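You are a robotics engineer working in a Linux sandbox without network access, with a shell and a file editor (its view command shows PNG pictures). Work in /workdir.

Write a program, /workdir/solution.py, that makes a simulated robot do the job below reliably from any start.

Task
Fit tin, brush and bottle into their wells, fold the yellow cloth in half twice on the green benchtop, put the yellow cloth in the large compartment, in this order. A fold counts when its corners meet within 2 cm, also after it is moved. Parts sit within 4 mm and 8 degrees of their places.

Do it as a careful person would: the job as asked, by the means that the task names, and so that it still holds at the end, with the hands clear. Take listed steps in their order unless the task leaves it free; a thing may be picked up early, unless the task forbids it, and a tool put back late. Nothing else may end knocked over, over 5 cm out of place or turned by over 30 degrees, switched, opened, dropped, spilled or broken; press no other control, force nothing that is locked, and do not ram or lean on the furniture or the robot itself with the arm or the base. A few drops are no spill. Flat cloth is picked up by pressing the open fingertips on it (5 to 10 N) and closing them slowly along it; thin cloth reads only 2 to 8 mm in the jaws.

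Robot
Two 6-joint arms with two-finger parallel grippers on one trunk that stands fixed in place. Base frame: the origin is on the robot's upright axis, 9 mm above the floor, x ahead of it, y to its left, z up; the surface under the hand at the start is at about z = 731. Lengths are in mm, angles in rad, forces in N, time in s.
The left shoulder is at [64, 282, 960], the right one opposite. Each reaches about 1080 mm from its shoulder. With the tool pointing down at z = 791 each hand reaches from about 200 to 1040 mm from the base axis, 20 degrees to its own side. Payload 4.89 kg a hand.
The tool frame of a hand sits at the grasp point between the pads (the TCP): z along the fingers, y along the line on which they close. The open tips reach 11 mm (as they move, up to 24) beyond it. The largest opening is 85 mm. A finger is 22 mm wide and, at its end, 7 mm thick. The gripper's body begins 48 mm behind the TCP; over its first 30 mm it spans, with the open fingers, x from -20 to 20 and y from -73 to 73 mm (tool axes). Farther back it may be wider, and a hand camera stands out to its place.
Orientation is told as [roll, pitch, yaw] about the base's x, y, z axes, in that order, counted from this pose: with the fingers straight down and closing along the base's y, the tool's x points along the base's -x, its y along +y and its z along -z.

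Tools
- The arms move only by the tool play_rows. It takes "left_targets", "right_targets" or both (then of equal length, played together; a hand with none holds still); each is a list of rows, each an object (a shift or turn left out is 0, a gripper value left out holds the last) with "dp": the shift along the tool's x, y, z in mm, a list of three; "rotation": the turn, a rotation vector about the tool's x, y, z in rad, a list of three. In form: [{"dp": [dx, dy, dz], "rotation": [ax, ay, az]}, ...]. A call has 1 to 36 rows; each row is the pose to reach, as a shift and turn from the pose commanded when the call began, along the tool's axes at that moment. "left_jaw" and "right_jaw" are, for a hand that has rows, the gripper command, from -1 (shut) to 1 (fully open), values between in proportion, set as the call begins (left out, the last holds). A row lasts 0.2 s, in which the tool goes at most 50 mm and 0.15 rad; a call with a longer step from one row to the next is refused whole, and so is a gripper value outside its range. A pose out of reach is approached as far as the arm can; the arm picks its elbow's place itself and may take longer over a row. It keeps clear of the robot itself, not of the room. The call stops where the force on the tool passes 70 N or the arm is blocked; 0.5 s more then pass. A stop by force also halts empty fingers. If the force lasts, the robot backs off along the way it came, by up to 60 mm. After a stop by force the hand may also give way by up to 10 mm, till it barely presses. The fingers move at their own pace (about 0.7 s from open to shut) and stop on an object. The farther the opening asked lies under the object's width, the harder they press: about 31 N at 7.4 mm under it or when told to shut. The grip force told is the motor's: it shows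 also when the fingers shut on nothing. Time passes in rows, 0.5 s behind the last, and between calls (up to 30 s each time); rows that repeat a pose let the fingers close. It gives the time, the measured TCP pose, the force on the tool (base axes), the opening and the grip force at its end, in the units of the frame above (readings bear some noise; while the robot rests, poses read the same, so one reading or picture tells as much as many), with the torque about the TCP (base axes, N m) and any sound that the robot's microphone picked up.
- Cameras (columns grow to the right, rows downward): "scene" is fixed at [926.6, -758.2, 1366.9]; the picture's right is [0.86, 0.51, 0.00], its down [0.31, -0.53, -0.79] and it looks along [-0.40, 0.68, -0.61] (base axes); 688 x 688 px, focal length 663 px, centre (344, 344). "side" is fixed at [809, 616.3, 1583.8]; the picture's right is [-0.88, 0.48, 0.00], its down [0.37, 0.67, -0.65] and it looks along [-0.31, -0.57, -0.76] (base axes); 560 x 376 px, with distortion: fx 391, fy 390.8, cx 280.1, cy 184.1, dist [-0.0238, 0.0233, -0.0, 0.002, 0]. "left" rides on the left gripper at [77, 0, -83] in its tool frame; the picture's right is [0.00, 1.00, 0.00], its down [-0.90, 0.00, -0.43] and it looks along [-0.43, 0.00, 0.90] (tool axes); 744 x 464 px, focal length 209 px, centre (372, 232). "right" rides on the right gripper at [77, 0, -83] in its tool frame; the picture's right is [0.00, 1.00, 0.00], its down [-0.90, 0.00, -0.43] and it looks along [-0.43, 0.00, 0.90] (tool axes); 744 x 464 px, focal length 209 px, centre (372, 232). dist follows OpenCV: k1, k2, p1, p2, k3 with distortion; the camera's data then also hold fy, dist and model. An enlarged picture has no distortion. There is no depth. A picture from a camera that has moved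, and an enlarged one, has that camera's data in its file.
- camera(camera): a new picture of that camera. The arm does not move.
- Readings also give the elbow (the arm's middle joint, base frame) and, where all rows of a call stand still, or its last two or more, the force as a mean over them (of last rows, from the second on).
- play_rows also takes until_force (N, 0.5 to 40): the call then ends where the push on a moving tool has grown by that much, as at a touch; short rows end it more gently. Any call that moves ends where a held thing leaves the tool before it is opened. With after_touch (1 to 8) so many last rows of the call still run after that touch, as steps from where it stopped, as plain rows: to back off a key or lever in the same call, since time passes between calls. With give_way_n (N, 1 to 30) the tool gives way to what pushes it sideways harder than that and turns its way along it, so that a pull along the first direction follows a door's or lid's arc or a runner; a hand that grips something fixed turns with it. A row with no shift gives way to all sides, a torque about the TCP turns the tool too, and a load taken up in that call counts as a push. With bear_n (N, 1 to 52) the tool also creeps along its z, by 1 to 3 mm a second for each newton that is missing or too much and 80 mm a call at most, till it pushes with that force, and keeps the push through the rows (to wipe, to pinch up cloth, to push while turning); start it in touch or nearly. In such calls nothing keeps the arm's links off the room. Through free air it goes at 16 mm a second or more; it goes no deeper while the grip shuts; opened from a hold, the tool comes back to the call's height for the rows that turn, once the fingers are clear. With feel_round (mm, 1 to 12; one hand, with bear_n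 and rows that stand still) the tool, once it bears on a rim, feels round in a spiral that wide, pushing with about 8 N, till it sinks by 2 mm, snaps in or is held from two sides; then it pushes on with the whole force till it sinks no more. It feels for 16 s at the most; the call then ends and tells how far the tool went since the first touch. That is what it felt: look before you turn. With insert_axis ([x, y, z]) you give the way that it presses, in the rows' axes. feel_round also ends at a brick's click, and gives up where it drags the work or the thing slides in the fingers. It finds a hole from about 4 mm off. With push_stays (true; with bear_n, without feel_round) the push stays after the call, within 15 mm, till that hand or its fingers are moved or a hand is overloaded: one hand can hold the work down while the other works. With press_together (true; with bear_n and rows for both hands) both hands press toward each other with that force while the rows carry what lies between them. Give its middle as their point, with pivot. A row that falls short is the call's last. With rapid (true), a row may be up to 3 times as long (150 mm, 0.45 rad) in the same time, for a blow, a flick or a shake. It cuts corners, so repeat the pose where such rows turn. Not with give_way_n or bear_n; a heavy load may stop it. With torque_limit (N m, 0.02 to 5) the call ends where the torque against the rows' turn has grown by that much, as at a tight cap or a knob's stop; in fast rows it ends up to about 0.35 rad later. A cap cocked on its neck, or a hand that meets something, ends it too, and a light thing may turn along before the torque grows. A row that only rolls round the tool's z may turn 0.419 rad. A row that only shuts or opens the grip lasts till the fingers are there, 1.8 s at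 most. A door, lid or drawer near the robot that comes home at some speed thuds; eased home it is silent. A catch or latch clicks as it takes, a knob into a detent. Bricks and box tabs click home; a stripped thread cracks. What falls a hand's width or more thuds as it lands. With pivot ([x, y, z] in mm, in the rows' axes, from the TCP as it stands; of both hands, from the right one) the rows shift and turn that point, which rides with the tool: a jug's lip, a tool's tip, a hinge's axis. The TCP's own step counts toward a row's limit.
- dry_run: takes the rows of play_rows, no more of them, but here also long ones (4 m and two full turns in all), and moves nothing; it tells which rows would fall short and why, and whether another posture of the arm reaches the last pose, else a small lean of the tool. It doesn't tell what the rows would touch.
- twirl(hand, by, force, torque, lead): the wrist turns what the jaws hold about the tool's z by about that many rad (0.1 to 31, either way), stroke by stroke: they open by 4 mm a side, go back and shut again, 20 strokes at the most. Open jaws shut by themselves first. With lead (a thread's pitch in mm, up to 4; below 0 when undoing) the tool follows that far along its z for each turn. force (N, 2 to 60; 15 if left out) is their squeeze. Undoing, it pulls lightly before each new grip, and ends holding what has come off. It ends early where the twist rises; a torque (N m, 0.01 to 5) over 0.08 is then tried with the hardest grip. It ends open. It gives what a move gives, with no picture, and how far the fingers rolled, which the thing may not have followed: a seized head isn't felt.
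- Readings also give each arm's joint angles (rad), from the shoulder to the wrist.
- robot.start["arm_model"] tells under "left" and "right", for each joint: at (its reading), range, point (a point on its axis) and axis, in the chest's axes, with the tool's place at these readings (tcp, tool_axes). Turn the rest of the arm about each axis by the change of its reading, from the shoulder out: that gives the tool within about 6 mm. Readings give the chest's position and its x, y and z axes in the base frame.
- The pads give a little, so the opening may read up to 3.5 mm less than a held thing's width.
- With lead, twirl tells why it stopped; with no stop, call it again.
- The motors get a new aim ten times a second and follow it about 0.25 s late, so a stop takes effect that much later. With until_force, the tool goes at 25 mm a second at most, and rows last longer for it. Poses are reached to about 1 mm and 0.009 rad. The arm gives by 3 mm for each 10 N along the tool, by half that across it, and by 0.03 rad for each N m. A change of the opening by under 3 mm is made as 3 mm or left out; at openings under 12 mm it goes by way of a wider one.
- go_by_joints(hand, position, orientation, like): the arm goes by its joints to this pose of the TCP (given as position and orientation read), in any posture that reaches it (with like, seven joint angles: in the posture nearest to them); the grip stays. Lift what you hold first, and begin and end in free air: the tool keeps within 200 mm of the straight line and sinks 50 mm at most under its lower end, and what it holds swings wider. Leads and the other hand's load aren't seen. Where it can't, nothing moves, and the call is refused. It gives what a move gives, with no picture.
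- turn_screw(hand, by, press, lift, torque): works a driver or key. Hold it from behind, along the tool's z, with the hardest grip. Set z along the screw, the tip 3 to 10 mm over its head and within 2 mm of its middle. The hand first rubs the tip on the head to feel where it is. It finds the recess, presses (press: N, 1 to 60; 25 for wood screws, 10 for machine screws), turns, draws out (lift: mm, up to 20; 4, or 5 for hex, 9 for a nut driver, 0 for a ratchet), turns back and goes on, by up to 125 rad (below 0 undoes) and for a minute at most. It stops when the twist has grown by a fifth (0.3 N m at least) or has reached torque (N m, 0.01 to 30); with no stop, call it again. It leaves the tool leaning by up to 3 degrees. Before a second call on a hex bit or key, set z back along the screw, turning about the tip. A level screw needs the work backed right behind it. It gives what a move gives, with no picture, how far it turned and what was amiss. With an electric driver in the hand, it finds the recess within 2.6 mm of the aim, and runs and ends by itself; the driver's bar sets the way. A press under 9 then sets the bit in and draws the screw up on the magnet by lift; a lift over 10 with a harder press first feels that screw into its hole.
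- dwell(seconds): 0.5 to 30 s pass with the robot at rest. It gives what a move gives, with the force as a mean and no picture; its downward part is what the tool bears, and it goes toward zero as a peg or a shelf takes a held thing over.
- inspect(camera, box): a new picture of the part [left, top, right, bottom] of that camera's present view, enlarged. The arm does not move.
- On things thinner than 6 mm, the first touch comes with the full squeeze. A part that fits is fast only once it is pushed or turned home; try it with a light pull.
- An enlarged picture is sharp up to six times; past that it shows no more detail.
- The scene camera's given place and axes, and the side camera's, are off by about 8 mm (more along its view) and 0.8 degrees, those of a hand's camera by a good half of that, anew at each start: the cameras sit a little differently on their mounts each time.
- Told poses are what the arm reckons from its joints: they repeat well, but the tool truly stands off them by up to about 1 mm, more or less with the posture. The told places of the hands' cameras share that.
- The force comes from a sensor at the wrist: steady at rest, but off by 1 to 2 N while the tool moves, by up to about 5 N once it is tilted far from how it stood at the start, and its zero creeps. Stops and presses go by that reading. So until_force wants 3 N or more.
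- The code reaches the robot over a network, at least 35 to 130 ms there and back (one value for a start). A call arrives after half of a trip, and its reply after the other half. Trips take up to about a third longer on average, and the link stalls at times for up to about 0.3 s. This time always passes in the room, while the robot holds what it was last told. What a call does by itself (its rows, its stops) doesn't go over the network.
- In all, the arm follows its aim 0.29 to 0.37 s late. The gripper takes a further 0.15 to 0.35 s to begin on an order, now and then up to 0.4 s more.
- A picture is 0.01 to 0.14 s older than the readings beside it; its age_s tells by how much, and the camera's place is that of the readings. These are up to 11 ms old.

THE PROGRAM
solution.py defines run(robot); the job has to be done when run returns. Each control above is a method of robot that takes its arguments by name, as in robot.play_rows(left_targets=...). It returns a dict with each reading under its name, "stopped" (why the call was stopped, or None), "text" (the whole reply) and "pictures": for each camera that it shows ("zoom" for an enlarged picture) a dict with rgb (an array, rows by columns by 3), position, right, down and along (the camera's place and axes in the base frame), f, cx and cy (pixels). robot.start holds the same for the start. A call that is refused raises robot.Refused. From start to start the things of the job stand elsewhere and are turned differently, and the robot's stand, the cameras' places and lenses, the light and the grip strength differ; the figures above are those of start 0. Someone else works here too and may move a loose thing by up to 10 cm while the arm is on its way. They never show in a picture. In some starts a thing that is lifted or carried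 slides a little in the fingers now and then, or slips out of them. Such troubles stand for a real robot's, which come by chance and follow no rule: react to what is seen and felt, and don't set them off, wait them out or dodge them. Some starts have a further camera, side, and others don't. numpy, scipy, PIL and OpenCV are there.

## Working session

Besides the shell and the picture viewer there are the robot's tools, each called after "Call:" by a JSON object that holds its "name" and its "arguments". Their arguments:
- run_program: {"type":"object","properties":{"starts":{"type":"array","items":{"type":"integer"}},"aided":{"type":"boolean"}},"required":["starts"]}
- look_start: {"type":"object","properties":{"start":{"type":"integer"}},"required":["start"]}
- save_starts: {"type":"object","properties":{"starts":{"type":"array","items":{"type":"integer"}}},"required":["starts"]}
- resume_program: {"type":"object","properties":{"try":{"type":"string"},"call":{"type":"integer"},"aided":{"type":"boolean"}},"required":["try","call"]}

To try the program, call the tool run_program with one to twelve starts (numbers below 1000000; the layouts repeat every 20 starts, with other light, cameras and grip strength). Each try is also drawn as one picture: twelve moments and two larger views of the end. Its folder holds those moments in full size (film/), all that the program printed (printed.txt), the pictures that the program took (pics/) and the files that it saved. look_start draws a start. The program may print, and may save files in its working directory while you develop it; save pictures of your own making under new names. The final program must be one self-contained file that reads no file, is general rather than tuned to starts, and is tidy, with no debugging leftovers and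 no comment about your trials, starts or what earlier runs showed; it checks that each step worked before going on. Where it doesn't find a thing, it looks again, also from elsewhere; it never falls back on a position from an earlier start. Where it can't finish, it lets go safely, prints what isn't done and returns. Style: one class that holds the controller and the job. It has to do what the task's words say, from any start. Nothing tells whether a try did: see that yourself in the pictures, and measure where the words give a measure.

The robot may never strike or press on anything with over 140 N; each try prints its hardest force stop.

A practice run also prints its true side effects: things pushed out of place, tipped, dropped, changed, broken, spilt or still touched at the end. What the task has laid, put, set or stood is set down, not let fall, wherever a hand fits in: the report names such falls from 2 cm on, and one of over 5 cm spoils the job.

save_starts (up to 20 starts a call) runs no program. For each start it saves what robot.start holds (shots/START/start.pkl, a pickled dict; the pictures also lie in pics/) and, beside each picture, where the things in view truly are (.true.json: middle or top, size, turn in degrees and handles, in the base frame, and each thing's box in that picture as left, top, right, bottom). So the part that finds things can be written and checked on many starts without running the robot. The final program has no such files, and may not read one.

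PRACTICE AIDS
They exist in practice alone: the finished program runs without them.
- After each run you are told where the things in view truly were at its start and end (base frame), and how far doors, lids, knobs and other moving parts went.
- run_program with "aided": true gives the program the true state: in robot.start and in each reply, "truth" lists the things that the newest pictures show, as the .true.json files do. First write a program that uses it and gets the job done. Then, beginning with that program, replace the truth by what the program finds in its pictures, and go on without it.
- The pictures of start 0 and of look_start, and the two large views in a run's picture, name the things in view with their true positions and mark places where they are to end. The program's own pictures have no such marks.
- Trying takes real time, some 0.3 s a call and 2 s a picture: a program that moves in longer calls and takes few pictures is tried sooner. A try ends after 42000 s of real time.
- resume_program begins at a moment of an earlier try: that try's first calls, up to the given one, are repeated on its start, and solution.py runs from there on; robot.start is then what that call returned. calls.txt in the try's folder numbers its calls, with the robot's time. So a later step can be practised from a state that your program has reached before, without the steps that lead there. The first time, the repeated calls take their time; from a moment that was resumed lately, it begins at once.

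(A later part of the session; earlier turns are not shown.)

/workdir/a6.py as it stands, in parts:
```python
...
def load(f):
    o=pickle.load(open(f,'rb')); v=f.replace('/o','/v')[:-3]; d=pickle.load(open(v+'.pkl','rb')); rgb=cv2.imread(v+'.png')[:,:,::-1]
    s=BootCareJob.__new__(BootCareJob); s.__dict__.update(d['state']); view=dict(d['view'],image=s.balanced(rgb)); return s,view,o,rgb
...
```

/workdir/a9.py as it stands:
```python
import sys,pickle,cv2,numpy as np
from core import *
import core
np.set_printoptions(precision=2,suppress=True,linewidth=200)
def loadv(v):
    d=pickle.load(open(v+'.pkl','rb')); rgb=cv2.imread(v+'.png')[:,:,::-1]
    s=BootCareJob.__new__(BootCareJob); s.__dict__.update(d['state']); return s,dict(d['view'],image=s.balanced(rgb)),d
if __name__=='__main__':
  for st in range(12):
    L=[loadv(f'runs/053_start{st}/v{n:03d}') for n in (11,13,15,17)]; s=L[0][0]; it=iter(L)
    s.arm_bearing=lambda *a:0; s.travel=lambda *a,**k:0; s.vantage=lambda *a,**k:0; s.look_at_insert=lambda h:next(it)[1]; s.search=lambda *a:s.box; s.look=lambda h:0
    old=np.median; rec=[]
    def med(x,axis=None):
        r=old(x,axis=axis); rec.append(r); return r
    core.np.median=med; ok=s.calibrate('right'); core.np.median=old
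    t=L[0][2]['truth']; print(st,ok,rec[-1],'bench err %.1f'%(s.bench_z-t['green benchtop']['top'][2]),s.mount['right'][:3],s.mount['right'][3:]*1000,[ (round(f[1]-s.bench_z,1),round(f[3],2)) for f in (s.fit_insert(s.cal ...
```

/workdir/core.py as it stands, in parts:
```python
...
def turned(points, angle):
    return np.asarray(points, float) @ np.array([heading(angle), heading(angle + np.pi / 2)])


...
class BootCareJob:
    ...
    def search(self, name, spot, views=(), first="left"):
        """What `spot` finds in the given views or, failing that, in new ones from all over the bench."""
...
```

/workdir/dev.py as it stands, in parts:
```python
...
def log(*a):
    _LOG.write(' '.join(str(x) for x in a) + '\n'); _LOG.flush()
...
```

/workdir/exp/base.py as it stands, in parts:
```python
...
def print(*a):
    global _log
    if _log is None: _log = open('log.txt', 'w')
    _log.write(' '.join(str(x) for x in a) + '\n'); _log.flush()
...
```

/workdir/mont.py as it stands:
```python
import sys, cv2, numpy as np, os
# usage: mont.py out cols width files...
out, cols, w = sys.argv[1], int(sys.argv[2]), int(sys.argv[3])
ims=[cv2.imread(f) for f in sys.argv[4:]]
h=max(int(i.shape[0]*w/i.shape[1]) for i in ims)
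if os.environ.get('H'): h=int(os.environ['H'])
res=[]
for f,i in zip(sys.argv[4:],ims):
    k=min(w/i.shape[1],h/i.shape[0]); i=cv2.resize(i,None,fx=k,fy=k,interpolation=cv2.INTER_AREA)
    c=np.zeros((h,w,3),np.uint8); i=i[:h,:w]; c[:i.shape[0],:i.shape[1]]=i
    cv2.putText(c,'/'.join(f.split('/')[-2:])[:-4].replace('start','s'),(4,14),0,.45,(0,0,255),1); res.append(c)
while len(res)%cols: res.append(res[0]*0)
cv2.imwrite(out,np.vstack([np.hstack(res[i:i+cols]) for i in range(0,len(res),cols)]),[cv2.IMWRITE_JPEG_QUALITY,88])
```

```bash
cd /workdir && cat > a10.py <<'E'
import sys,glob,re
for f in sorted(glob.glob(f'runs/{sys.argv[1]}*/log.txt')):
    out=[];sees=0;last=''
    for l in open(f):
        l=l.strip()
        if l.startswith('SEE'): sees+=1
        elif l.startswith('MARK flat'): out.append(f'S{sees}'); sees=0
        elif l.startswith('WIDTHS') and out and out[-1].startswith('w'): out[-1]+='+'
        elif l.startswith('plan None'): out.append('NOPLAN')
        elif l.startswith('WIDTHS'): out.append('w')
        elif l.startswith('REL') and l.split()[1] in('fold1','fold2','pulled','stowed'):
            P=[[int(x) for x in p.split()] for p in re.findall(r'\(([^)]*)\)',l)]; tag=dict(fold1='F1:',fold2='F2:',pulled='p',stowed='B:')[l.split()[1]]
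            if out[-1]=='w': out.pop()
            m=re.search(r'xy (\d+) 3d (\d+)',l)
            out.append(f'{tag}{m[1]}/{m[2]}' if m else f'{tag}({P[1][0]},{P[1][1]};{P[2][0]},{P[2][1]})')
        elif l.startswith('JUDGE'): p=l.split(); out[-1]+=f'[e{p[2]} s{p[4]}]'; sees=0
        elif l.startswith('LOST'): out.append('LOST')
        elif l.startswith('REOPEN'): out.append(f'(S{sees})|' if sees else '|'); sees=-1
        elif l.startswith('STOW'): out.append(l.split()[1])
    print(f.split('/')[1][4:].replace('start',''),' '.join(out)[:int(sys.argv[2]) if len(sys.argv)>2 else 2000])
E
python3 a10.py 060
```

```text
21 S6 F1:(-1,0;-8,10)[e-6 s8] w++ F2:32/33[e13 s9] | S4 F1:(4,-3;3,-3)[e-8 s3] w++ F2:31/31[e14 s15] | S5 F1:(-20,-2;-22,13)[e9 s6] | S4 F1:(-19,-1;-16,12)[e28 s7] | S8 F1:(1,3;-2,8)[e9 s7] | S5 F1:(15,-2;-1,-6)[e-3 s5] w+ F2:12/18[e-11 s2] B:14/17[e10 s16] False | S13 F1:(-9,-14;-22,1)[e11 s2] | S9 F1:(-23,-14;-25,10)[e-7 s6] F2:37/43[e-9 s30] p36/46[e-7 s10] B:40/47[e9 s32] False | S8 F1:(-1,-6;0,-5)[e-5 s5] w++ F2:37/39[e26 s24] | S12 F1:(-11,2;-23,15)[e-6 s8] F2:32/33[e16 s24] | S15 F1:(14,-7;0,-5)[e-7 s14] w++ F2:38/38[e5 s27] p34/34[e34 s32] | S7 F1:(7,-7;0,-7)[e-5 s1] w++ F2:188/191[e31 s12] |
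22 S7 F1:(5,2;1,1)[e-4 s2] F2:22/26[e-6 s17] p19/20[e-0 s15] p21/23[e-4 s14] p18/20[e-5 s14] | S10 F1:(11,-6;6,-7)[e-6 s9] w+ F2:26/26[e-3 s12] B:29/29[e14 s16] False | S4 F1:(7,-4;3,0)[e-4 s2] F2:16/24[e-6 s18] p14/22[e-7 s15] p12/21[e-7 s12] B:14/26[e3 s21] False | S6 F1:(1,-3;0,-2)[e-4 s2] F2:175/175[e27 s3] | S11 F1:(3,-2;9,-1)[e-5 s3] F2:171/172[e23 s6] | (S16)| S15 F1:(-18,-1;-11,12)[e24 s2] | S7 F1:(-5,-4;4,0)[e-7 s2] F2:17/21[e-3 s7] B:21/25[e1 s16] True
23 S4 F1:(2,-1;-1,1)[e-7 s2] F2:12/15[e-8 s8] B:9/14[e-2 s13] True
24 S14 F1:(-6,-1;5,3)[e-7 s1] F2:9/13[e-3 s8] B:6/6[e4 s10] True
25 
26 S13 F1:(-25,3;-10,38)[e28 s18] | S14 F1:(13,-3;-1,-3)[e-6 s1] w++ F2:16/16[e-13 s6] B:20/20[e-5 s16] False | S6 F1:(-1,-39;-16,-4)[e-3 s14] p(0,-39;-15,-5)[e2 s11] | S6 F1:(-23,5;-16,9)[e26 s8] | S11 F1:(-7,-7;12,17)[e48 s10] | S16 F1:(-30,-11;-24,8)[e8 s9] | S9 F1:(-20,4;-20,14)[e25 s3] | S7 F1:(-28,-1;6,24)[e9 s32] p(-28,3;5,15)[e32 s12] | S9 F1:(-1,-2;-31,11)[e17 s6] | S13 F1:(7,7;7,0)[e-6 s10] F2:41/42[e18 s15] | S8 F1:(4,4;8,1)[e-5 s5] F2:22/25[e-6 s2] B:22/27[e1 s8] True
27 S4 F1:(-2,-2;1,-1)[e-9 s4] w+ F2:14/14[e-3 s4] B:8/10[e-9 s2] True
28 S4 F1:(-4,-4;2,-5)[e-8 s0] w++ LOST[e-5 s2] w++ F2:20/20[e-7 s24] p18/18[e-8 s20] p16/16[e-12 s19] p16/16[e-13 s18] | S5 F1:(-18,-8;7,-7)[e-2 s2] w++ F2:197/198[e32 s5] | S7 F1:(-2,-2;0,-2)[e-5 s6] F2:11/13[e-11 s2] B:17/23 False (S1)| S5 F1:(1,-8;1,-1)[e-5 s7] F2:38/38[e21 s27] | S8 F1:(-29,-4;-7,1)[e21 s4] | S10 F1:(-9,-5;11,-6)[e-6 s2] w++ LOST[e-5 s11] w++ LOST[e6 s35] | S11 F1:(4,-10;-3,13)[e0 s28] p(5,-10;-2,12)[e7 s22] p(5,-10;-3,10)[e7 s22] p(5,-10;-3,10)[e12 s20] | S7 F1:(10,-7;-2,-5)[e-4 s1] F2:37/37[e2 s19] p38/38[e6 s20] p38/38[e4 s19] p37/37[e7 s19] | S5 F1:(1,-5;0,-5)[e-6 s2] w++ F2:13/20[e-10 s2] B:20/25[e2 s16] True
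29 S7 F1:(1,5;3,3)[e-3 s1] F2:15/15[e-9 s3] B:11/14[e5 s11] True
30 S9 F1:(1,-1;0,-4)[e-5 s3] w+ F2:16/19[e-3 s7] B:22/25[e10 s15] False | S7 F1:(4,-4;3,4)[e-9 s18] p(2,-3;3,4)[e-8 s9] F2:25/27[e3 s6] | S6 F1:(-28,-13;3,2)[e1 s8] | S7 F1:(-5,-15;-2,-6)[e-8 s6] w++ F2:19/21[e0 s19] p21/22[e3 s17] p21/22[e3 s18] p23/23[e-1 s20] | S7 F1:(-2,-6;-5,-13)[e-6 s1] w+ F2:38/38[e-5 s25] p37/38[e1 s27] p33/34[e2 s25] p26/30[e2 s25] | S8 F1:(-12,-14;-29,4)[e16 s33] | S7 F1:(14,-4;-8,7)[e-5 s13] w++ LOST[e-4 s15] w++ LOST[e-2 s16] F2:20/20[e-9 s5] B:19/23[e-3 s18] True
31 S12 F1:(5,0;1,0)[e-2 s3] F2:18/20[e-5 s7] B:14/20[e7 s17] False | S4 F1:(10,-1;21,7)[e-1 s20] p(11,1;16,7)[e-0 s20] p(13,3;17,8)[e-1 s23] p(13,2;16,9)[e1 s22] | S4 F1:(0,1;2,-2)[e-5 s1] w+ F2:17/18[e16 s11] | S7 F1:(2,-3;7,5)[e-9 s4] F2:12/15[e-4 s1] B:10/13[e-7 s14] True
33 S14 F1:(6,0;0,5)[e11 s7] | S13 F1:(4,8;-5,8)[e-4 s8] w++ F2:10/10[e-10 s2] B:10/10[e-7 s13] True
```

```bash
cd /workdir && for s in 21 22 26 28 30 31 23 24; do echo == $s; sed -n '/MARK flat0/,/REOPEN\|STOW/p' runs/060_start$s/log.txt | grep 'REL\|WIDTHS\|plan\|STOP\|TEXT' | grep -v 'pulled\|plan ((left, right), (0.00' | sed 's/ base.*//; s/REL //; s/WIDTHS //' | tr '\n' ';' | cut -c1-1100; echo; done
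```

```text
== 21
[2.4, 1.9];pinch (0 0 1) (275 -7 3) (282 6 14) (0 0 9);down (0 0 1) (29 -1 13) (34 4 23) (0 0 11);released (0 0 1) (2 1 15) (-2 12 10) (0 0 8);fold1 (0 0 1) (-1 0 12) (-8 10 3) (0 0 2);plan ((right, left), (0.24, 0.06));[1.9, 2.4];pinch (0 0 1) (-2 1 12) (-41 -279 18) (-27 -281 3) xy 283 3d 283;   STOP 266 stopped in row 2 (left hand): the arm was blocked (arm near the other arm); the commanded pose is now the measured one;   TEXT 267 ['left hand (row 2: the arm would meet the other arm; short by 36.0 mm and 0.0 rad)'];   TEXT 268 ['left hand (row 1: the arm would meet the other arm; short by 5.0 mm and 0.0 rad)'];   TEXT 269 ["left hand (row 1: the arm would meet the robot's body; short by 0.0 mm and 0.0 rad)"];   TEXT 271 ["left hand (row 5: the arm would meet the robot's body; short by 0.0 mm and 0.0 rad)"];[0.0];pinch (0 0 1) (-2 1 12) (-42 -288 11) (-36 -284 1) xy 292 3d 292;   TEXT 273 ['left hand (row 1: the arm would meet the other arm; short by 32.0 mm and 0.0 rad)'];   TEXT 274 ['left hand (row 1: the arm would meet the other arm; short by 4.0 mm and 0.0 rad)'];[4.3];pinch 

== 22
[2.6, 2.6];pinch (0 0 0) (282 7 0) (281 17 10) (0 0 5);down (0 0 0) (33 5 10) (30 5 20) (0 0 5);released (0 0 0) (8 1 18) (2 4 11) (0 0 3);fold1 (0 0 0) (5 2 17) (1 1 10) (0 0 3);plan ((right, left), (0.24, 0.06));[2.9, 2.6];pinch (0 0 0) (5 1 17) (13 -281 4) (10 -283 0) xy 284 3d 284;down (0 0 0) (1 1 11) (3 -28 17) (130 -141 22) xy 192 3d 193;released (0 0 0) (0 1 5) (7 9 13) (23 8 17) xy 24 3d 29;fold2 (0 0 0) (0 1 5) (5 9 10) (21 9 14) xy 22 3d 26;   STOP 306 stopped in row 4 (left hand): the held thing left the tool; the commanded pose is now the measured one;   STOP 316 stopped in row 4 (left hand): the held thing left the tool; the commanded pose is now the measured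 one;   STOP 326 stopped in row 4 (left hand): the held thing left the tool; the commanded pose is now the measured one;

== 26
[2.4, 1.6];pinch (0 0 1) (279 35 0) (260 48 23) (0 0 7);down (0 0 1) (32 10 11) (33 24 27) (0 0 6);released (0 0 1) (35 8 8) (27 38 21) (0 0 6);fold1 (0 0 1) (-25 3 7) (-10 38 6) (0 0 2);

== 28
[3.4, 2.3];pinch (0 0 12) (273 -3 6) (281 2 17) (0 0 20);down (0 0 12) (26 -4 15) (27 -1 27) (0 0 20);released (0 0 7) (-1 -5 15) (2 -4 14) (0 0 12);fold1 (0 0 5) (-4 -4 11) (2 -5 12) (0 0 10);plan ((right, left), (0.24, 0.06));[2.3, 1.5];pinch (0 0 5) (-4 -4 11) (4 -287 9) (5 -296 4) xy 295 3d 295;   TEXT 214 ['left hand (row 4: the arm would meet the other arm; short by 14.0 mm and 0.0 rad)'];   TEXT 215 ['left hand (row 1: the arm would meet the other arm; short by 4.0 mm and 0.0 rad)'];   TEXT 216 ["left hand (row 1: the arm would meet the robot's body; short by 0.0 mm and 0.0 rad)"];[0.0];pinch (0 0 5) (-4 -4 11) (10 -312 12) (8 -312 11) xy 312 3d 312;   TEXT 220 ['left hand (row 5: the arm would meet the other arm; short by 30.0 mm and 0.0 rad)'];   TEXT 221 ['left hand (row 1: the arm would meet the other arm; short by 4.0 mm and 0.0 rad)'];   TEXT 222 ["left hand (row 1: the arm would meet the robot's body; short by 0.0 mm and 0.0 rad)"];[0.0];pinch (0 0 5) (-4 -4 11) (10 -312 12) (8 -312 11) xy 312 3d 312;plan ((right, left), (0.24, 0.06));[10.3, 2.3];pinch (0 0 5) (-4 -4 11

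== 30
[2.4, 2.4];pinch (0 0 17) (277 27 14) (273 32 0) (0 0 10);down (0 0 18) (29 -7 24) (29 -2 10) (0 0 10);released (0 0 0) (5 -6 3) (1 -5 14) (0 0 10);fold1 (0 0 0) (1 -1 5) (0 -4 10) (0 0 8);plan ((left, right), (0.24, 0.06));[2.4, 2.4];pinch (0 0 0) (1 0 5) (40 -276 2) (49 -274 1) xy 278 3d 278;[3.2];pinch (0 0 0) (1 -1 5) (45 -270 13) (53 -270 16) xy 275 3d 276;down (0 0 0) (0 0 2) (10 -28 27) (18 -28 30) xy 33 3d 45;released (0 0 0) (-2 0 1) (5 15 14) (16 8 10) xy 19 3d 21;fold2 (0 0 0) (-3 1 1) (3 16 11) (8 13 11) xy 16 3d 19;[2.0];pinch (0 0 0) (-2 1 1) (4 16 11) (8 13 12) xy 16 3d 20;stowed (0 0 4) (-2 -6 6) (19 3 17) (17 -4 16) xy 22 3d 25;

== 31
[2.3, 2.3];pinch (0 0 0) (283 -19 15) (279 -10 0) (0 0 15);down (0 0 0) (37 -7 25) (28 -4 10) (0 0 15);released (0 0 0) (8 -6 3) (9 0 18) (0 0 10);fold1 (0 0 0) (5 0 3) (1 0 16) (0 0 10);plan ((right, left), (0.12, 0.18));[2.3, 3.9];pinch (0 0 0) (4 0 3) (12 -280 18) (2 -279 2) xy 280 3d 280;down (0 0 0) (3 2 1) (12 -29 32) (0 -29 16) xy 31 3d 44;released (0 0 0) (3 3 0) (5 17 13) (9 6 22) xy 17 3d 24;fold2 (0 0 0) (3 3 0) (4 18 9) (7 11 16) xy 18 3d 20;[3.1];pinch (0 0 0) (3 3 0) (4 18 10) (7 10 17) xy 18 3d 21;stowed (0 0 4) (4 1 5) (10 11 14) (10 -1 22) xy 14 3d 20;

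== 23
[2.4, 2.0];pinch (0 0 6) (281 -21 18) (276 -4 16) (0 0 16);down (0 0 6) (35 -7 28) (33 -8 25) (0 0 15);released (0 0 5) (2 -6 5) (-2 2 10) (0 0 10);fold1 (0 0 3) (2 -1 5) (-1 1 9) (0 0 8);plan ((left, right), (0.24, 0.06));[4.4, 4.0];pinch (0 0 3) (2 -1 5) (8 -276 24) (0 -275 0) xy 275 3d 276;down (0 0 2) (2 0 4) (2 -31 38) (-5 -32 14) xy 32 3d 47;released (0 0 1) (1 1 2) (-4 9 10) (-6 1 19) xy 10 3d 18;fold2 (0 0 1) (1 1 2) (-7 10 4) (-8 5 14) xy 12 3d 15;[4.0];pinch (0 0 1) (2 2 2) (-6 10 7) (-7 0 13) xy 11 3d 14;stowed (0 0 5) (4 -1 7) (2 3 13) (1 -6 18) xy 9 3d 14;

== 24
[2.4, 2.4];pinch (0 0 22) (269 12 14) (280 17 0) (0 0 7);down (0 0 21) (22 3 24) (35 0 11) (0 0 8);released (0 0 12) (-7 -3 12) (12 6 20) (0 0 7);fold1 (0 0 13) (-6 -1 13) (5 3 20) (0 0 5);plan ((right, left), (0.12, 0.18));[2.4, 8.0];pinch (0 0 13) (-6 -1 14) (14 -283 18) (14 -281 3) xy 283 3d 283;down (0 0 11) (-6 0 10) (-2 -34 31) (-1 -31 16) xy 34 3d 39;released (0 0 1) (-3 -2 1) (-7 4 11) (3 4 22) xy 10 3d 22;fold2 (0 0 2) (-3 -2 2) (-8 5 4) (1 5 13) xy 9 3d 13;[3.6];pinch (0 0 2) (-3 -2 2) (-7 5 4) (0 4 14) xy 8 3d 13;stowed (0 0 14) (-1 -2 14) (-6 3 16) (-4 -1 19) xy 6 3d 6;
```

```bash
cd /workdir && ls -tr exp | tr '\n' ' '; echo; for f in $(ls -tr exp/*.py); do echo "$(basename $f): $(grep -o '^def [a-z_A-Z0-9]*' $f | cut -c5- | tr '\n' ' ' | cut -c1-110)"; done | grep -v '^_\|^z'; ls *.md *.txt 2>/dev/null
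```

```text
e1.py e2.py base.py e3.py p1.py p2.py c1.py c2.py c3.py c4.py c5.py cl.py c6.py s1.py i1.py f3.py f2.py k1.py old_fold.txt b1.py m1.py m2.py m3.py m4.py b2.py m0.py s2.py n1.py n0.py n2.py n3.py r1.py q1.py q0.py z0.py z1.py z2.py _.py 
e1.py: run 
e2.py: run 
base.py: V unit wrap ang dirv P axes reach print proj 
e3.py: run 
p1.py: settle carry let_go run 
p2.py: run 
c1.py: run 
c2.py: run 
c3.py: run 
c4.py: run 
c5.py: run 
cl.py: quick_parts vu tovu own say tip tips reaching up pinch snap overhead clear_parts one_drag both tipshot dry fol
c6.py: run 
s1.py: clog begin run 
i1.py: view wipe hem_lay run 
f3.py: run 
f2.py: dpat run 
k1.py: plan run 
b1.py: run 
m1.py: run 
m2.py: nip run 
m3.py: run 
m4.py: run 
b2.py: run 
m0.py: rel apart quadof fold1 fold2 dpat stow2 reopen 
s2.py: gaps clog note begin folds 
n1.py: run 
n0.py: offs rel1 flip stow3 crease stow4 reopen2 
n2.py: run 
n3.py: run 
r1.py: run 
q1.py: run 
q0.py: after before R _bf _cs true_tidy variant base R stow_two stow_variant 
```

```bash
cd /workdir && python3 - <<'E'
import re
fs=[]
for s in (22,28,30,31,23,24):
    L=open(f'/workdir/runs/060_start{s}/log.txt').read(); L=L[L.index('MARK flat0'):]; L=L[:L.index('REOPEN')] if 'REOPEN' in L else L
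    n=[int(x) for x in re.findall(r'SEE \[(\d+)',L)]
    fs+=[f'runs/060_start{s}/v{k:03d}.png' for k in ((n[1],n[-1]) if s!=28 else (n[2],n[-1]))]
open('/tmp/fs','w').write(' '.join(fs))
E
H=300 python3 mont.py view/m.jpg 4 340 $(cat /tmp/fs)
```

```text
(no output)
```

View /workdir/view/m.jpg

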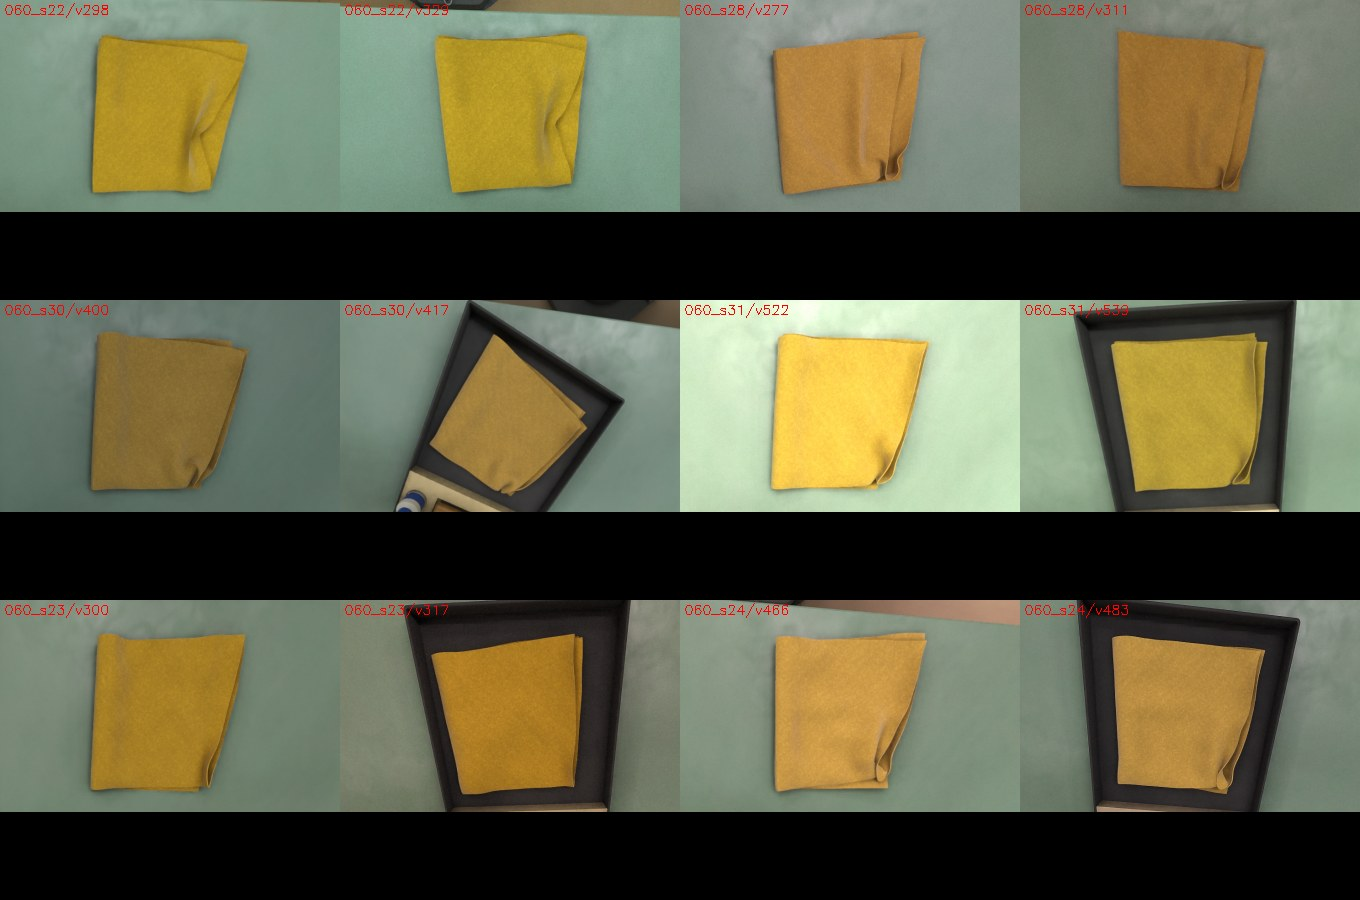

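```bash
cd /workdir && sed -n '/^def stow3/,/^def reopen2/p' exp/n0.py | cut -c1-230; sed -n '/^def nip/,$p' exp/m2.py | cut -c1-200 | head -14; sed -n '/^def stow_two/,$p' exp/q0.py | cut -c1-200 | head -30; sed -n '/^def stow2/,/^def reopen/p' exp/m0.py | cut -c1-200
```

```text
def stow3(s, c, mode):
    out = unit(c[1] - c[3]); h = 'right'; M = placed(COMPARTMENT_MIDDLE, s.box); D = heading(s.box[2] - np.pi / 4); turn = wrap(bearing(D) - bearing(out))
    if mode[0] == 't': g = c[1] - 18 * out; yaw = s.easy_yaw(h, g, bearing(out), 2 * np.pi); s.pinch({h: s.tip_pose(g, 0, yaw)}, 60)
    else: g = c[1] - 14 * out; yaw = s.easy_yaw(h, g, bearing(out) + np.pi / 2, 2 * np.pi); s.pinch({h: s.tip_pose(g, 0, yaw, -0.1 * out)}, 40)
    rel(s, 'pinched')
    if mode[1] == 'h':
        s.move({h: [s.tip_pose(g - 20 * out, 100, yaw), s.tip_pose(g - 110 * out, 250, yaw)]}, step=20, rest=1); rel(s, 'hanging'); snap(s, 't900', half=170)
        s.move({h: [s.tip_pose(M - 105 * D, 250, yaw + turn)]}, step=25, rest=3)
        s.move({h: [s.tip_pose(M + x * D, z, yaw + turn) for x, z in ((-105, 215), (-70, 170), (45, 60), (95, 16))]}, step=15, rest=1)
    else:
        s.move({h: [s.tip_pose(g, 45, yaw)] + [s.tip_pose(placed(p, vec(*M, s.box[2])), z, yaw + turn) for p, z in (((20, 120), 62), ((20, 20), 58), ((45, -35), 35), ((67, -67), 16))]}, step=15, rest=1)
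    rel(s, 'laid'); s.release([h]); rel(s, 'stowed'); s.see_cloth(s.box_outline())

def crease(s, c):
    h = 'right'
    for a, b in ((c[1], c[0]), (c[1], c[2])):
        d = unit(b - a); n = turned(d, np.pi / 2); n *= np.sign(n @ (c.mean(0) - a))
        for k in (0.45, 0.62):
            p = a + k * (b - a) + 8 * n; s.press_on({h: s.tip_pose(p, 0, s.easy_yaw(h, p, bearing(n)))}, 60, 12); s.move({h: drawn_back(s.where(h), 40)}, step=15)
    s.rise(h, 130); rel(s, 'creased')
def stow4(s, c, mode):
    h = 'right'; spine, left = (c[0] + c[1]) / 2, unit(c[2] + c[3] - c[0] - c[1])
    if mode == 'step':
        gap, depth = 36, 24; yaw = s.easy_yaw(h, spine, bearing(left) + np.pi / 2)
        s.press_on({h: s.tip_pose(spine + (depth - gap / 2) * left, 0, yaw, 0.12 * left)}, gap, 7)
        for w in (27, 18, 9, 0): s.move({h: s.where(h) + pose(left * gap / 8, 0)}, jaws={h: w}, rest=1, bear_n=7)
        s.grip({h: 0}, rows=4, bear_n=7); tipshot(s, h, f't{s.robot.n:03d}')
    else:
        depth = 6; yaw = s.easy_yaw(h, spine, bearing(-left), 2 * np.pi); s.pinch({h: s.tip_pose(spine + depth * left, 0, yaw)}, 40)
    log('WIDTH', s.opening(h)); rel(s, 'pinched')
    middle, inward = placed(COMPARTMENT_MIDDLE, s.box), heading(s.box[2] - np.pi / 2); turn = wrap(bearing(-inward) - bearing(left))
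    s.move({h: [s.tip_pose(spine, 25, yaw)] + [s.tip_pose(middle + x * inward, z, yaw + turn) for x, z in ((-150, 52), (-40, 48), (10, 30), (90 - depth, 16))]}, step=15, rest=1)
    rel(s, 'laid'); s.release([h]); rel(s, 'stowed'); s.see_cloth(s.box_outline())
def reopen2(s):
def nip(s, h, xy, yaw, gap, force, hover=22):
    s.move({h: [s.tip_pose(s.fingertips(h)[:2], hover, yaw), s.tip_pose(xy, hover, yaw), s.tip_pose(xy, 7, yaw)]}, step=10, jaws={h: gap})
    s.grip({h: gap}, rows=6, bear_n=force); z = s.fingertips(h)[2]; s.grip({h: 0}, rows=7, bear_n=force)
    return round(z, 1), s.opening(h)
@guarded
def run(s):
    s.restore(BLOB); s.folding = 1; c = s.corners; h = 'right'
    way = unit(c[0] + c[1] - c[2] - c[3]); far = turned(way, np.pi / 2); hem = (c[1] + c[2]) / 2; spine = (c[0] + c[3]) / 2
    yaw = s.easy_yaw(h, hem, bearing(far))
    if RUN == 29:
        s.travel(h, s.tip_pose(hem, 40, yaw), 36)
        for off, inset, gap, force in ((-100, 14, 36, 20), (100, 14, 36, 40), (-35, 2, 36, 7), (35, 14, 36, 2.5)):
            r = nip(s, h, hem + off * way - inset * far, yaw, gap, force); s.move({h: up(s.where(h), 25)}, step=8, rest=1); tipshot(s, h, f't{s.robot.n:03d}')
            log(off, inset, gap, force, r, s.opening(h)); s.move({h: up(s.where(h), -18)}, step=8); s.grip({h: 36})
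def stow_two(s, c):
    out = unit(c[1] - c[3]); holds = dict(right=c[1] - 15 * out, left=c[3] + 18 * out); half = norm(holds['right'] - holds['left']) / 2
    M = vec(*placed(COMPARTMENT_MIDDLE, s.box), s.box[2]); apart(s)
    def at(h, xy, z, a): return s.reaching(h, xy - SIDE[h] * half * heading(a), z, a + (h == 'right') * np.pi, across=None if z else heading(a))
    m, a = (holds['right'] + holds['left']) / 2, bearing(out); G = {h: at(h, m, 0, a) for h in HANDS}
    way = {h: [at(h, m, 25, a)] + [at(h, placed((v, u), M), z, M[2] + t) for v, u, z, t in ((10, 260, 55, -1.5), (0, 40, 58, -1.5), (0, 0, 54, -1.1), (0, 0, 45, -0.785), (0, 0, 13, -0.785))] for h in 
    if not s.can_move({h: s.approaches(G)[h] + way[h] for h in HANDS}): log('NO TWO'); return s.stow(c)
    if len(s.pinch(G, 60)) == 2:
        s.move({h: p[0] for h, p in way.items()}, step=6, rest=2)
        if not s.move({h: p[1:] for h, p in way.items()}, step=15, rest=1): log('LOST')
    R(s, 'laid'); s.release(HANDS); R(s, 'stowed')
def stow_variant(s, c, n):
    log('VARIANT', 'S%d' % (n % 3)); (lambda: stow_two(s, c), lambda: s.stow(c), lambda: s.stow(c, 11, 46))[n % 3]()
def stow2(s, corners, gap=36, depth=24, tilt=0.12, force=7):
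    spine, leftward = (corners[0] + corners[1]) / 2, unit(corners[2] + corners[3] - corners[0] - corners[1])
    yaw = s.easy_yaw("right", spine, bearing(leftward) + np.pi / 2)
    s.pinch({"right": s.reaching("right", spine + (depth - gap / 2) * leftward, 0, yaw, tilt * leftward)}, gap, leftward, force)
    middle, inward = placed(COMPARTMENT_MIDDLE, s.box), heading(s.box[2] - np.pi / 2)
    turn = wrap(bearing(-inward) - bearing(leftward))
    path = [s.tip_pose(spine, 25, yaw)] + [s.tip_pose(middle + along * inward, height, yaw + turn) for along, height in ((-150, 48), (-40, 48), (10, 30), (90 - depth, 18))]
    s.move({"right": path}, step=15, rest=1); s.release(["right"]); rel(s, 'stowed'); s.see_cloth(s.box_outline())
def reopen(s, corners):
```

```bash
cd /workdir && cat > a11.py <<'E'
import sys,glob,re,numpy as np
def P(l): return np.array([[int(x) for x in p.split()] for p in re.findall(r'\(([^)]*)\)',l)])
def B(l): return np.array(re.search(r'base \[([^\]]*)',l)[1].split(),float)
for f in sorted(glob.glob(f'runs/{sys.argv[1]}*/log.txt')):
    d={};k=0
    for l in open(f):
        if l.startswith('WIDTHS'): w=l[7:].strip()
        if l.startswith('REL'):
            t=l.split()[1]; d[t]=l
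            if t=='fold1':
                k+=1; p={t:P(d[t]) for t in('pinch','down','released','fold1')}
                if abs(p['fold1'][1:3,:2]).max()>12 or len(sys.argv)>2:
                    print(f.split('/')[1][9:],k,w,' | '.join(t[0]+' '+' '.join('%d,%d,%d'%tuple(x) for x in v[1:3]) for t,v in p.items()),'z0',p['pinch'][[0,3],2],'db',(B(d['fold1'])-B(d['down'])).astype(int))
E
python3 a11.py 060
```

```text
21 3 [4.3, 2.4] p 280,8,1 280,28,16 | d 35,-1,11 36,16,27 | r -14,-7,18 -14,27,1 | f -20,-2,13 -22,13,3 z0 [1 1] db [-3 -1]
21 4 [2.4, 2.4] p 276,11,1 282,25,15 | d 29,4,12 36,10,25 | r 18,-2,9 64,9,23 | f -19,-1,14 -16,12,3 z0 [9 3] db [-4 -4]
21 6 [2.4, 1.6] p 273,-2,1 282,-3,11 | d 35,4,13 25,-7,22 | r 20,-7,23 -4,-5,13 | f 15,-2,26 -1,-6,15 z0 [1 8] db [-14   1]
21 7 [7.9, 2.4] p 261,4,3 261,13,1 | d 34,1,20 40,4,10 | r 17,-13,4 28,-2,8 | f -9,-14,15 -22,1,14 z0 [1 8] db [-23   1]
21 8 [1.9, 1.9] p 285,-27,0 276,-22,1 | d 52,-22,5 40,-8,10 | r -4,-21,23 -16,22,11 | f -23,-14,5 -25,10,10 z0 [1 1] db [-2  3]
21 10 [1.6, 2.4] p 261,33,16 273,44,16 | d 20,19,26 36,21,26 | r -13,0,7 -18,26,9 | f -11,2,3 -23,15,4 z0 [25  1] db [-19  13]
21 11 [2.4, 2.4] p 279,-6,1 281,-3,16 | d 31,0,11 31,-2,25 | r 20,-8,22 -1,-5,12 | f 14,-7,22 0,-5,9 z0 [1 8] db [-7 -2]
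22 6 [1.6, 2.6] p 278,-9,16 280,8,12 | d 29,0,25 38,6,23 | r -24,0,-3 -13,12,-19 | f -18,-1,-12 -11,12,-27 z0 [0 8] db [-6 -2]
26 1 [2.4, 1.6] p 279,35,0 260,48,23 | d 32,10,11 33,24,27 | r 35,8,8 27,38,21 | f -25,3,7 -10,38,6 z0 [1 7] db [-3  0]
26 2 [2.4, 2.0] p 276,-6,3 281,-7,14 | d 28,6,13 30,1,22 | r 20,-4,18 -1,-3,15 | f 13,-3,19 -1,-3,15 z0 [12 11] db [-12   4]
26 3 [1.6, 2.0] p 280,-22,25 277,-8,1 | d 37,-9,35 23,-7,13 | r 33,-44,21 33,-5,19 | f -1,-39,5 -16,-4,-1 z0 [10 10] db [-13  -2]
26 4 [2.4, 1.6] p 280,4,1 275,12,0 | d 30,5,10 39,3,6 | r 15,4,6 53,1,13 | f -23,5,2 -16,9,-15 z0 [ 1 12] db [-4 -2]
26 5 [2.4, 2.4] p 273,-22,13 270,-2,21 | d 27,-16,23 30,7,28 | r -5,-12,5 -16,12,-18 | f -7,-7,11 12,17,-54 z0 [ 1 20] db [-4  6]
26 6 [2.4, 2.0] p 274,-41,13 264,-29,15 | d 33,-17,24 24,-7,24 | r -2,-39,31 20,11,34 | f -30,-11,6 -24,8,-20 z0 [ 1 19] db [-4  0]
26 7 [2.4, 2.0] p 281,7,1 270,13,0 | d 32,7,11 36,3,8 | r -8,-1,20 -23,10,-9 | f -20,4,15 -20,14,-10 z0 [ 1 12] db [-5 -1]
26 8 [2.4, 1.6] p 279,5,1 276,17,21 | d 34,4,12 40,18,26 | r 9,4,8 48,13,23 | f -28,-1,12 6,24,25 z0 [1 7] db [-4  2]
26 9 [2.0, 6.4] p 280,-39,24 255,-22,12 | d 32,-11,34 25,-5,26 | r -3,-7,1 -26,8,5 | f -1,-2,1 -31,11,4 z0 [ 1 17] db [-7 -1]
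28 2 [1.9, 2.3] p 275,-11,33 278,-4,2 | d 35,-6,37 32,-7,12 | r -16,-10,9 10,-5,20 | f -18,-8,9 7,-7,17 z0 [11 12] db [-7  2]
28 5 [2.3, 2.3] p 270,22,10 283,22,2 | d 26,2,19 42,-4,12 | r -28,-5,7 13,4,18 | f -29,-4,2 -7,1,19 z0 [17  2] db [-8 -1]
28 7 [2.3, 1.9] p 276,13,2 272,24,20 | d 29,1,11 33,8,28 | r 5,-11,25 12,14,3 | f 4,-10,25 -3,13,4 z0 [ 2 11] db [-10   0]
30 3 [2.4, 1.6] p 274,17,13 277,38,30 | d 28,7,23 34,6,40 | r -26,-11,9 1,2,8 | f -28,-13,7 3,2,10 z0 [7 0] db [-25  -3]
30 4 [2.0, 2.4] p 282,-14,3 279,14,14 | d 47,-8,12 30,3,25 | r 6,-22,15 -1,-8,11 | f -5,-15,11 -2,-6,3 z0 [6 8] db [-3  4]
30 5 [2.4, 2.4] p 275,-37,13 274,-22,13 | d 30,-14,20 28,-8,23 | r -2,-11,11 -6,-11,16 | f -2,-6,7 -5,-13,14 z0 [6 1] db [-7  0]
30 6 [2.0, 1.6] p 281,-17,3 278,-15,0 | d 47,-9,12 27,-10,10 | r 33,-24,25 27,1,6 | f -12,-14,1 -29,4,14 z0 [ 0 14] db [-19   8]
30 7 [2.0, 1.6] p 282,-15,9 280,-3,0 | d 32,-4,19 31,-2,10 | r 13,-6,7 -7,8,10 | f 14,-4,6 -8,7,6 z0 [0 3] db [-14   2]
31 2 [1.6, 1.3] p 280,17,1 282,13,4 | d 29,13,11 32,-1,15 | r 21,9,15 21,6,6 | f 10,-1,13 21,7,5 z0 [12  5] db [-10   5]
```

```bash
cd /workdir && grep -v '^$' exp/old_fold.txt | sed -n 1,32p | cut -c1-170; for r in 018 019 020 021 022 023 024 025 026 027 028; do for d in runs/${r}_*; do echo "$d: $(grep -c . $d/log.txt) $(grep -i 'fold\|REL' $d/log.txt | grep -v plan | head -4 | cut -c1-110 | tr '\n' '|')"; done; done | cut -c1-420 | head -24
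```

```text
    # ------------------------------------------------------ folding the cloth
    def edge_shift(self, view, start, end, outward):
        """How far the cloth's rim lies beyond the line from start to end, or None if it is not seen there."""
        line = np.column_stack([np.linspace(start, end, 15), np.tile(outward, (15, 1))])
        yellowness, z, shift = self.tints(view["image"])["yellowness"], self.bench_z + 2, 0.0
        for span in (28, 8):
            edges = self.find_edges(view, yellowness, line, vec(*(shift * outward), 0), z, span)
            shifts = (self.on_plane(view, edges, z) - line[:, :2]) @ outward
            shift = np.median(shifts)
        inside, outside = (np.median(ndimage.map_coordinates(
            yellowness, self.project(view, line[:, :2] + (shift + way) * outward, z).T[::-1], order=1)) for way in (-6, 6))
        return shift if inside - outside > 0.3 and np.median(abs(shifts - shift)) < 2.5 else None
    def see_corner(self, hand, corner, first, second):
        """Measures a corner of the cloth, whose rims run along `first` and `second`, with a hand's camera."""
        view = self.look(hand, rectangle((115, 115)) + corner + 25 * (first + second), self.bench_z)
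        shifts = [self.edge_shift(view, corner + 35 * along, corner + 80 * along, -inward)
                  for along, inward in ((first, second), (second, first))]
        return None if None in shifts else corner - shifts[0] * second - shifts[1] * first
    def fold_over(self, carried, targets, insets=(18, 18), gap=40, depth=31, low=5, overshoot=0, force=7, lean=0.0, spread=(0.5, 0.5), apex=0.42, tilt=0.03, sweep=True):
        """Lays two corners of the cloth, one in each hand, on their targets. Tells whether the cloth
        was folded; if not, it is left lying."""
        way = unit((targets - carried).sum(axis=0))
        across = turned(way, np.pi / 2)
        across *= np.sign(across @ (carried[1] - carried[0]))
        inwards = (across, -across)
        def holding(share, height, splay, end_lean=0.0):
            poses = {}
            for hand, corner, target, inward, inset, part in zip(HANDS, carried, targets, inwards, insets, spread):
                xy = corner + inset * inward + depth * way + share * (target - corner - (2 * depth + overshoot) * way)
                yaw = self.easy_yaw(hand, (corner + target) / 2, bearing(inward), 2 * np.pi)
                poses[hand] = self.reaching(hand, xy, height, yaw, splay * part * inward - end_lean * way)
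            return poses
runs/018_start0: 10 
runs/019_start9: 8 
runs/020_start0: 55 FOLD1 True|FOLD2 True|
runs/021_start0: 18 
runs/022_start0: 18 
runs/023_start0: 15 
runs/024_start0: 21 
runs/025_start0: 29 
runs/026_start0: 21 
runs/027_start0: 18 FOLD1 True|FOLD2 True|
runs/028_start0: 15 
```

```bash
cd /workdir && sed -n '/^def fol/,/^def [a-eg-z]/p' exp/cl.py | cut -c1-200 | head -24; grep -h 'fold(' exp/c[3-6].py | cut -c1-200; for r in 010 011 012 013; do for d in runs/${r}_*; do echo "$d: $(grep -i 'fold' $d/log.txt | tail -3 | cut -c1-150 | tr '\n' '|')"; done; done | head
```

```text
def fold(s, pairs, od=15, oe=20, gap=40, apex=0.42, short=15, low=8, tilt=0.0, spread=(0, 0), tag='f', lean_end=0.0):
    c = own(s)[:, :2]; grips = {}; info = {}
    hands = list(pairs)
    P = {h: pairs[h][0](c) for h in hands}; Q = {h: pairs[h][1](c) for h in hands}
    for h, sp in zip(hands, spread):
        o = hands[1 - hands.index(h)]
        d = unit(Q[h] - P[h]); e = unit(P[o] - P[h]); g = P[h] + od * d + oe * e
        n = turned(d, np.pi / 2); n = n * np.sign(n @ e)
        grips[h] = tips(s, g, 0, s.easy_yaw(h, g, bearing(n), 2 * np.pi), sp * n); info[h] = (d, n, sp * n)
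    log(dry(s, {h: [up(q, 100), q] for h, q in grips.items()}))
    pinch(s, grips, gap=gap, drop=50); say(s, 'pinched')
    c = own(s)[:, :2]; path = {}
    for h in hands:
        d, n, lean = info[h]; start = tip(s, h)[:2]; end = pairs[h][1](c) + oe * n - short * d; L = norm(end - start)
        path[h] = [tips(s, start + (end - start) * k, z, grips[h][3], lean + k * lean_end * d) for k, z in ((0.03, 25), (0.3, apex * L * 0.85), (0.5, apex * L), (0.7, apex * L * 0.75), (0.9, 40))]
    s.move(path, step=20, rest=1); say(s, 'near')
    for h in hands: s.look(h)
    c = own(s)[:, :2]
    s.move({h: tips(s, pairs[h][1](c) + oe * info[h][1] - short * info[h][0], low, grips[h][3], info[h][2] + lean_end * info[h][0]) for h in hands}, step=10, rest=1); say(s, 'down')
    for h in hands: tipshot(s, h, f'{tag}_{h}_a')
    s.grip({h: 40 for h in hands}); say(s, 'open')
    for h in hands: tipshot(s, h, f'{tag}_{h}_b')
    s.move({h: at_height(s.where(h), s.bench_z + 90) for h in hands}, step=10); say(s, 'up')
def packet(s):
    fold(s, dict(left=(lambda c: c[0], lambda c: c[3]), right=(lambda c: c[1], lambda c: c[2])))
runs/010_start9: [19 121s] fold1: (-334 185 18) (-308 -118 8) (-304 -122 1) (-337 181 1) open 0.51 top 18.0 | l(-171 37 222) w85.1 F[1 0 0] r(-263 -580 257) w40.0 F[ 0|MARK fold1 call 19|
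runs/011_start9: MARK fold2 call 17|
runs/012_start9: 
runs/013_start9: MARK fold1 call 19|MARK fold2 call 38|
```

```bash
cd /workdir && cat > d1.py <<'E'
from a9 import *
import glob,re
A=[]
for d in sorted(glob.glob('runs/060_*')+glob.glob('runs/059_*')+glob.glob('runs/053_*')):
    L=open(d+'/log.txt').read().split('\n'); fresh=True
    for i,l in enumerate(L):
        if 'MARK flat' in l: fresh=False
        if l.startswith('  lay_out True') and L[i+1].startswith('SEE') and L[i-2].startswith('SEE'):
            m=re.findall(r"'([lr])(\d):(\d+)'",L[i-1])
            if len(m)<2 or max(int(x[2]) for x in m)>8: continue
            try: a,b=(pickle.load(open(d+'/o%03d.pk'%int(re.search(r'\[(\d+)',L[k])[1]),'rb')) for k in (i-2,i+1))
            except Exception: continue
            if a['open']<0.9 or 'let_go_at' not in b: continue
            for (h,c,_),g,sg in zip(m,b['let_go_at'],(1,-1)):
                if turned(a['own'][int(c),:2]-a['stage'][:2],-a['stage'][2])[0]<50: continue
                p=b['own'][int(c)]; e=turned(p[:2]-g,-b['stage'][2]); A.append((fresh,e[0],e[1]*sg,p[2]-b['z']))
A=np.array(A)
for f in (1,0):
    X=A[A[:,0]==f][:,1:]; print(f,len(X)); print(np.percentile(X,[2,10,25,50,75,90,98],axis=0).T.round())
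E
python3 d1.py
```

```text
1 5
[[-20. -19. -18. -15. -14.  -8.  -6.]
 [  6.   6.   6.   8.  13.  13.  13.]
 [  1.   4.  10.  10.  12.  14.  15.]]
0 49
[[-28. -25. -21. -18. -13.  -9.  -6.]
 [ -7.   2.   7.  11.  14.  16.  19.]
 [  0.   1.   1.   9.  13.  15.  19.]]
```

```bash
cd /workdir && grep -h -A7 'VARIANT S0' runs/05[0-3]_*/log.txt | grep 'REL\|NO TWO\|LOST\|WIDTH' | sed 's/ base.*//; s/REL //' | tr '\n' ';' | sed 's/WIDTHS/\n/g' | cut -c1-260 | head -20
```

```text
 [4.3, 3.2];pinch (0 0 1) (-9 9 5) (-13 14 18) (-3 3 21) xy 19 3d 25;laid (0 0 1) (-9 9 5) (-13 14 18) (-3 3 21) xy 19 3d 25;stowed (0 0 2) (-7 8 0) (-13 13 11) (1 -1 23) xy 19 3d 25;
 [2.3, 3.6] [31.0, 3.7];pinch (0 0 0) (0 0 1) (1 0 17) (-1 0 10) xy 2 3d 17;laid (0 0 13) (-27 -8 14) (-26 -9 30) (-27 -9 23) xy 28 3d 32;stowed (0 0 13) (-38 -14 4) (-42 -17 7) (-48 -17 17) xy 51 3d 51;
 [4.9, 2.3] [28.6, 31.3];pinch (0 0 14) (3 -7 2) (-4 1 13) (115 -150 36) xy 192 3d 193;laid (0 0 26) (3 -7 14) (-4 0 23) (120 -158 33) xy 201 3d 201;stowed (0 0 28) (-1 -12 20) (-11 -7 28) (114 -166 37) xy 201 3d 202;
 [1.9, 2.4] [38.2, 8.7];pinch (0 0 2) (-15 3 1) (-18 7 18) (-5 -5 27) xy 19 3d 28;laid (0 0 6) (-17 16 13) (-21 19 31) (-10 7 39) xy 27 3d 37;stowed (0 0 5) (-20 15 12) (-14 31 18) (-12 20 28) xy 33 3d 36;
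 [4.9, 2.9] [19.7, 4.1];pinch (0 0 6) (2 0 3) (3 0 24) (2 -3 28) xy 3 3d 25;laid (0 0 14) (2 0 15) (2 0 37) (2 -2 40) xy 2 3d 26;stowed (0 0 13) (-2 12 21) (5 20 36) (2 14 41) xy 21 3d 31;
 [3.1, 3.6] [3.7, 3.0];pinch (0 0 2) (0 1 2) (-3 5 2) (2 -2 29) xy 8 3d 28;laid (0 0 15) (10 19 15) (8 22 14) (12 16 42) xy 23 3d 33;stowed (0 0 15) (25 36 6) (20 37 6) (12 31 18) xy 43 3d 44;
```

```bash
cd /workdir && cp -r src src_old_060 && sed -n '/^def snap/,/^def [a-z]/p;/^def tipshot/,/^def [a-z]/p;/^def quick_parts/,/^def [a-z]/p' exp/cl.py | cut -c1-260; sed -n '/^def begin/,/^def [a-z]/p' exp/s2.py | cut -c1-220
```

```text
def quick_parts(s):
    for name in PARTS:
        part = PARTS[name]
        for _ in range(5):
            p = tplace(s, name); w = s.well(name); t = s.true(name)
            if norm((p - w)[:2]) < 4 or t['tilt'] > 10 or t['foot_top_z'][0] > s.bench_z + 2: break
            for n in PARTS:
                if n not in s.seated: s.places[n] = tplace(s, n)
            h = s.hand_for(p)
            g = pose(p, s.bench_z + part['tips'] + tip_length(part['width']), s.grasp_yaw(h, name, p))
            s.travel(h, at_height(g, g[2] + 65), part['width'] + 16)
            if norm((tplace(s, name) - p)[:2]) > 3: continue
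            s.move({h: g}, step=15); s.grip({h: 0})
            if h == 'left': s.hand_over(name)
            else: s.insert(name, vec(0, 0, 0))
        s.seated.append(name); log(name, s.tell(name), s.well(name))
def vu(s, v, u): return placed((v, u), s.T)
def snap(s, tag, cam='scene', half=330, at=None):
    if cam not in s.robot.start['pictures']: cam = 'scene'
    p = s.robot.start['pictures'][cam]
    c = vec(*s.true('cloth')['centre']) if at is None else at; d = c - p['position']; z = d @ p['along']
    x, y, r = p['cx'] + p['f'] * (d @ p['right']) / z, p['cy'] + p['f'] * (d @ p['down']) / z, p['f'] * half / z
    H, W = p['rgb'].shape[:2]
    box = [int(np.clip(x - r, 0, W - 40)), int(np.clip(y - r * .8, 0, H - 40)), int(np.clip(x + r, 40, W)), int(np.clip(y + r * .8, 40, H))]
    cv2.imwrite(f'{tag}.png', s.robot.inspect(camera=cam, box=box)['pictures']['zoom']['rgb'][:, :, ::-1])
def overhead(s, xy, h='left', height=420, half=260):
def tipshot(s, h, tag):
    cv2.imwrite(f'{tag}.png', s.robot.inspect(camera=h, box=[300, 215, 444, 305])['pictures']['zoom']['rgb'][:, :, ::-1])
def dry(s, goals):
def begin(s):
    t = s.true('benchtop'); s.T = vec(*t['top'][:2], np.radians(t['yaw'] + 90))
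    s.survey(); clear_parts(s); s.choose_stage(); log('stage', tovu(s, s.stage)); s.mark('parts')
def folds(s, corners):
```

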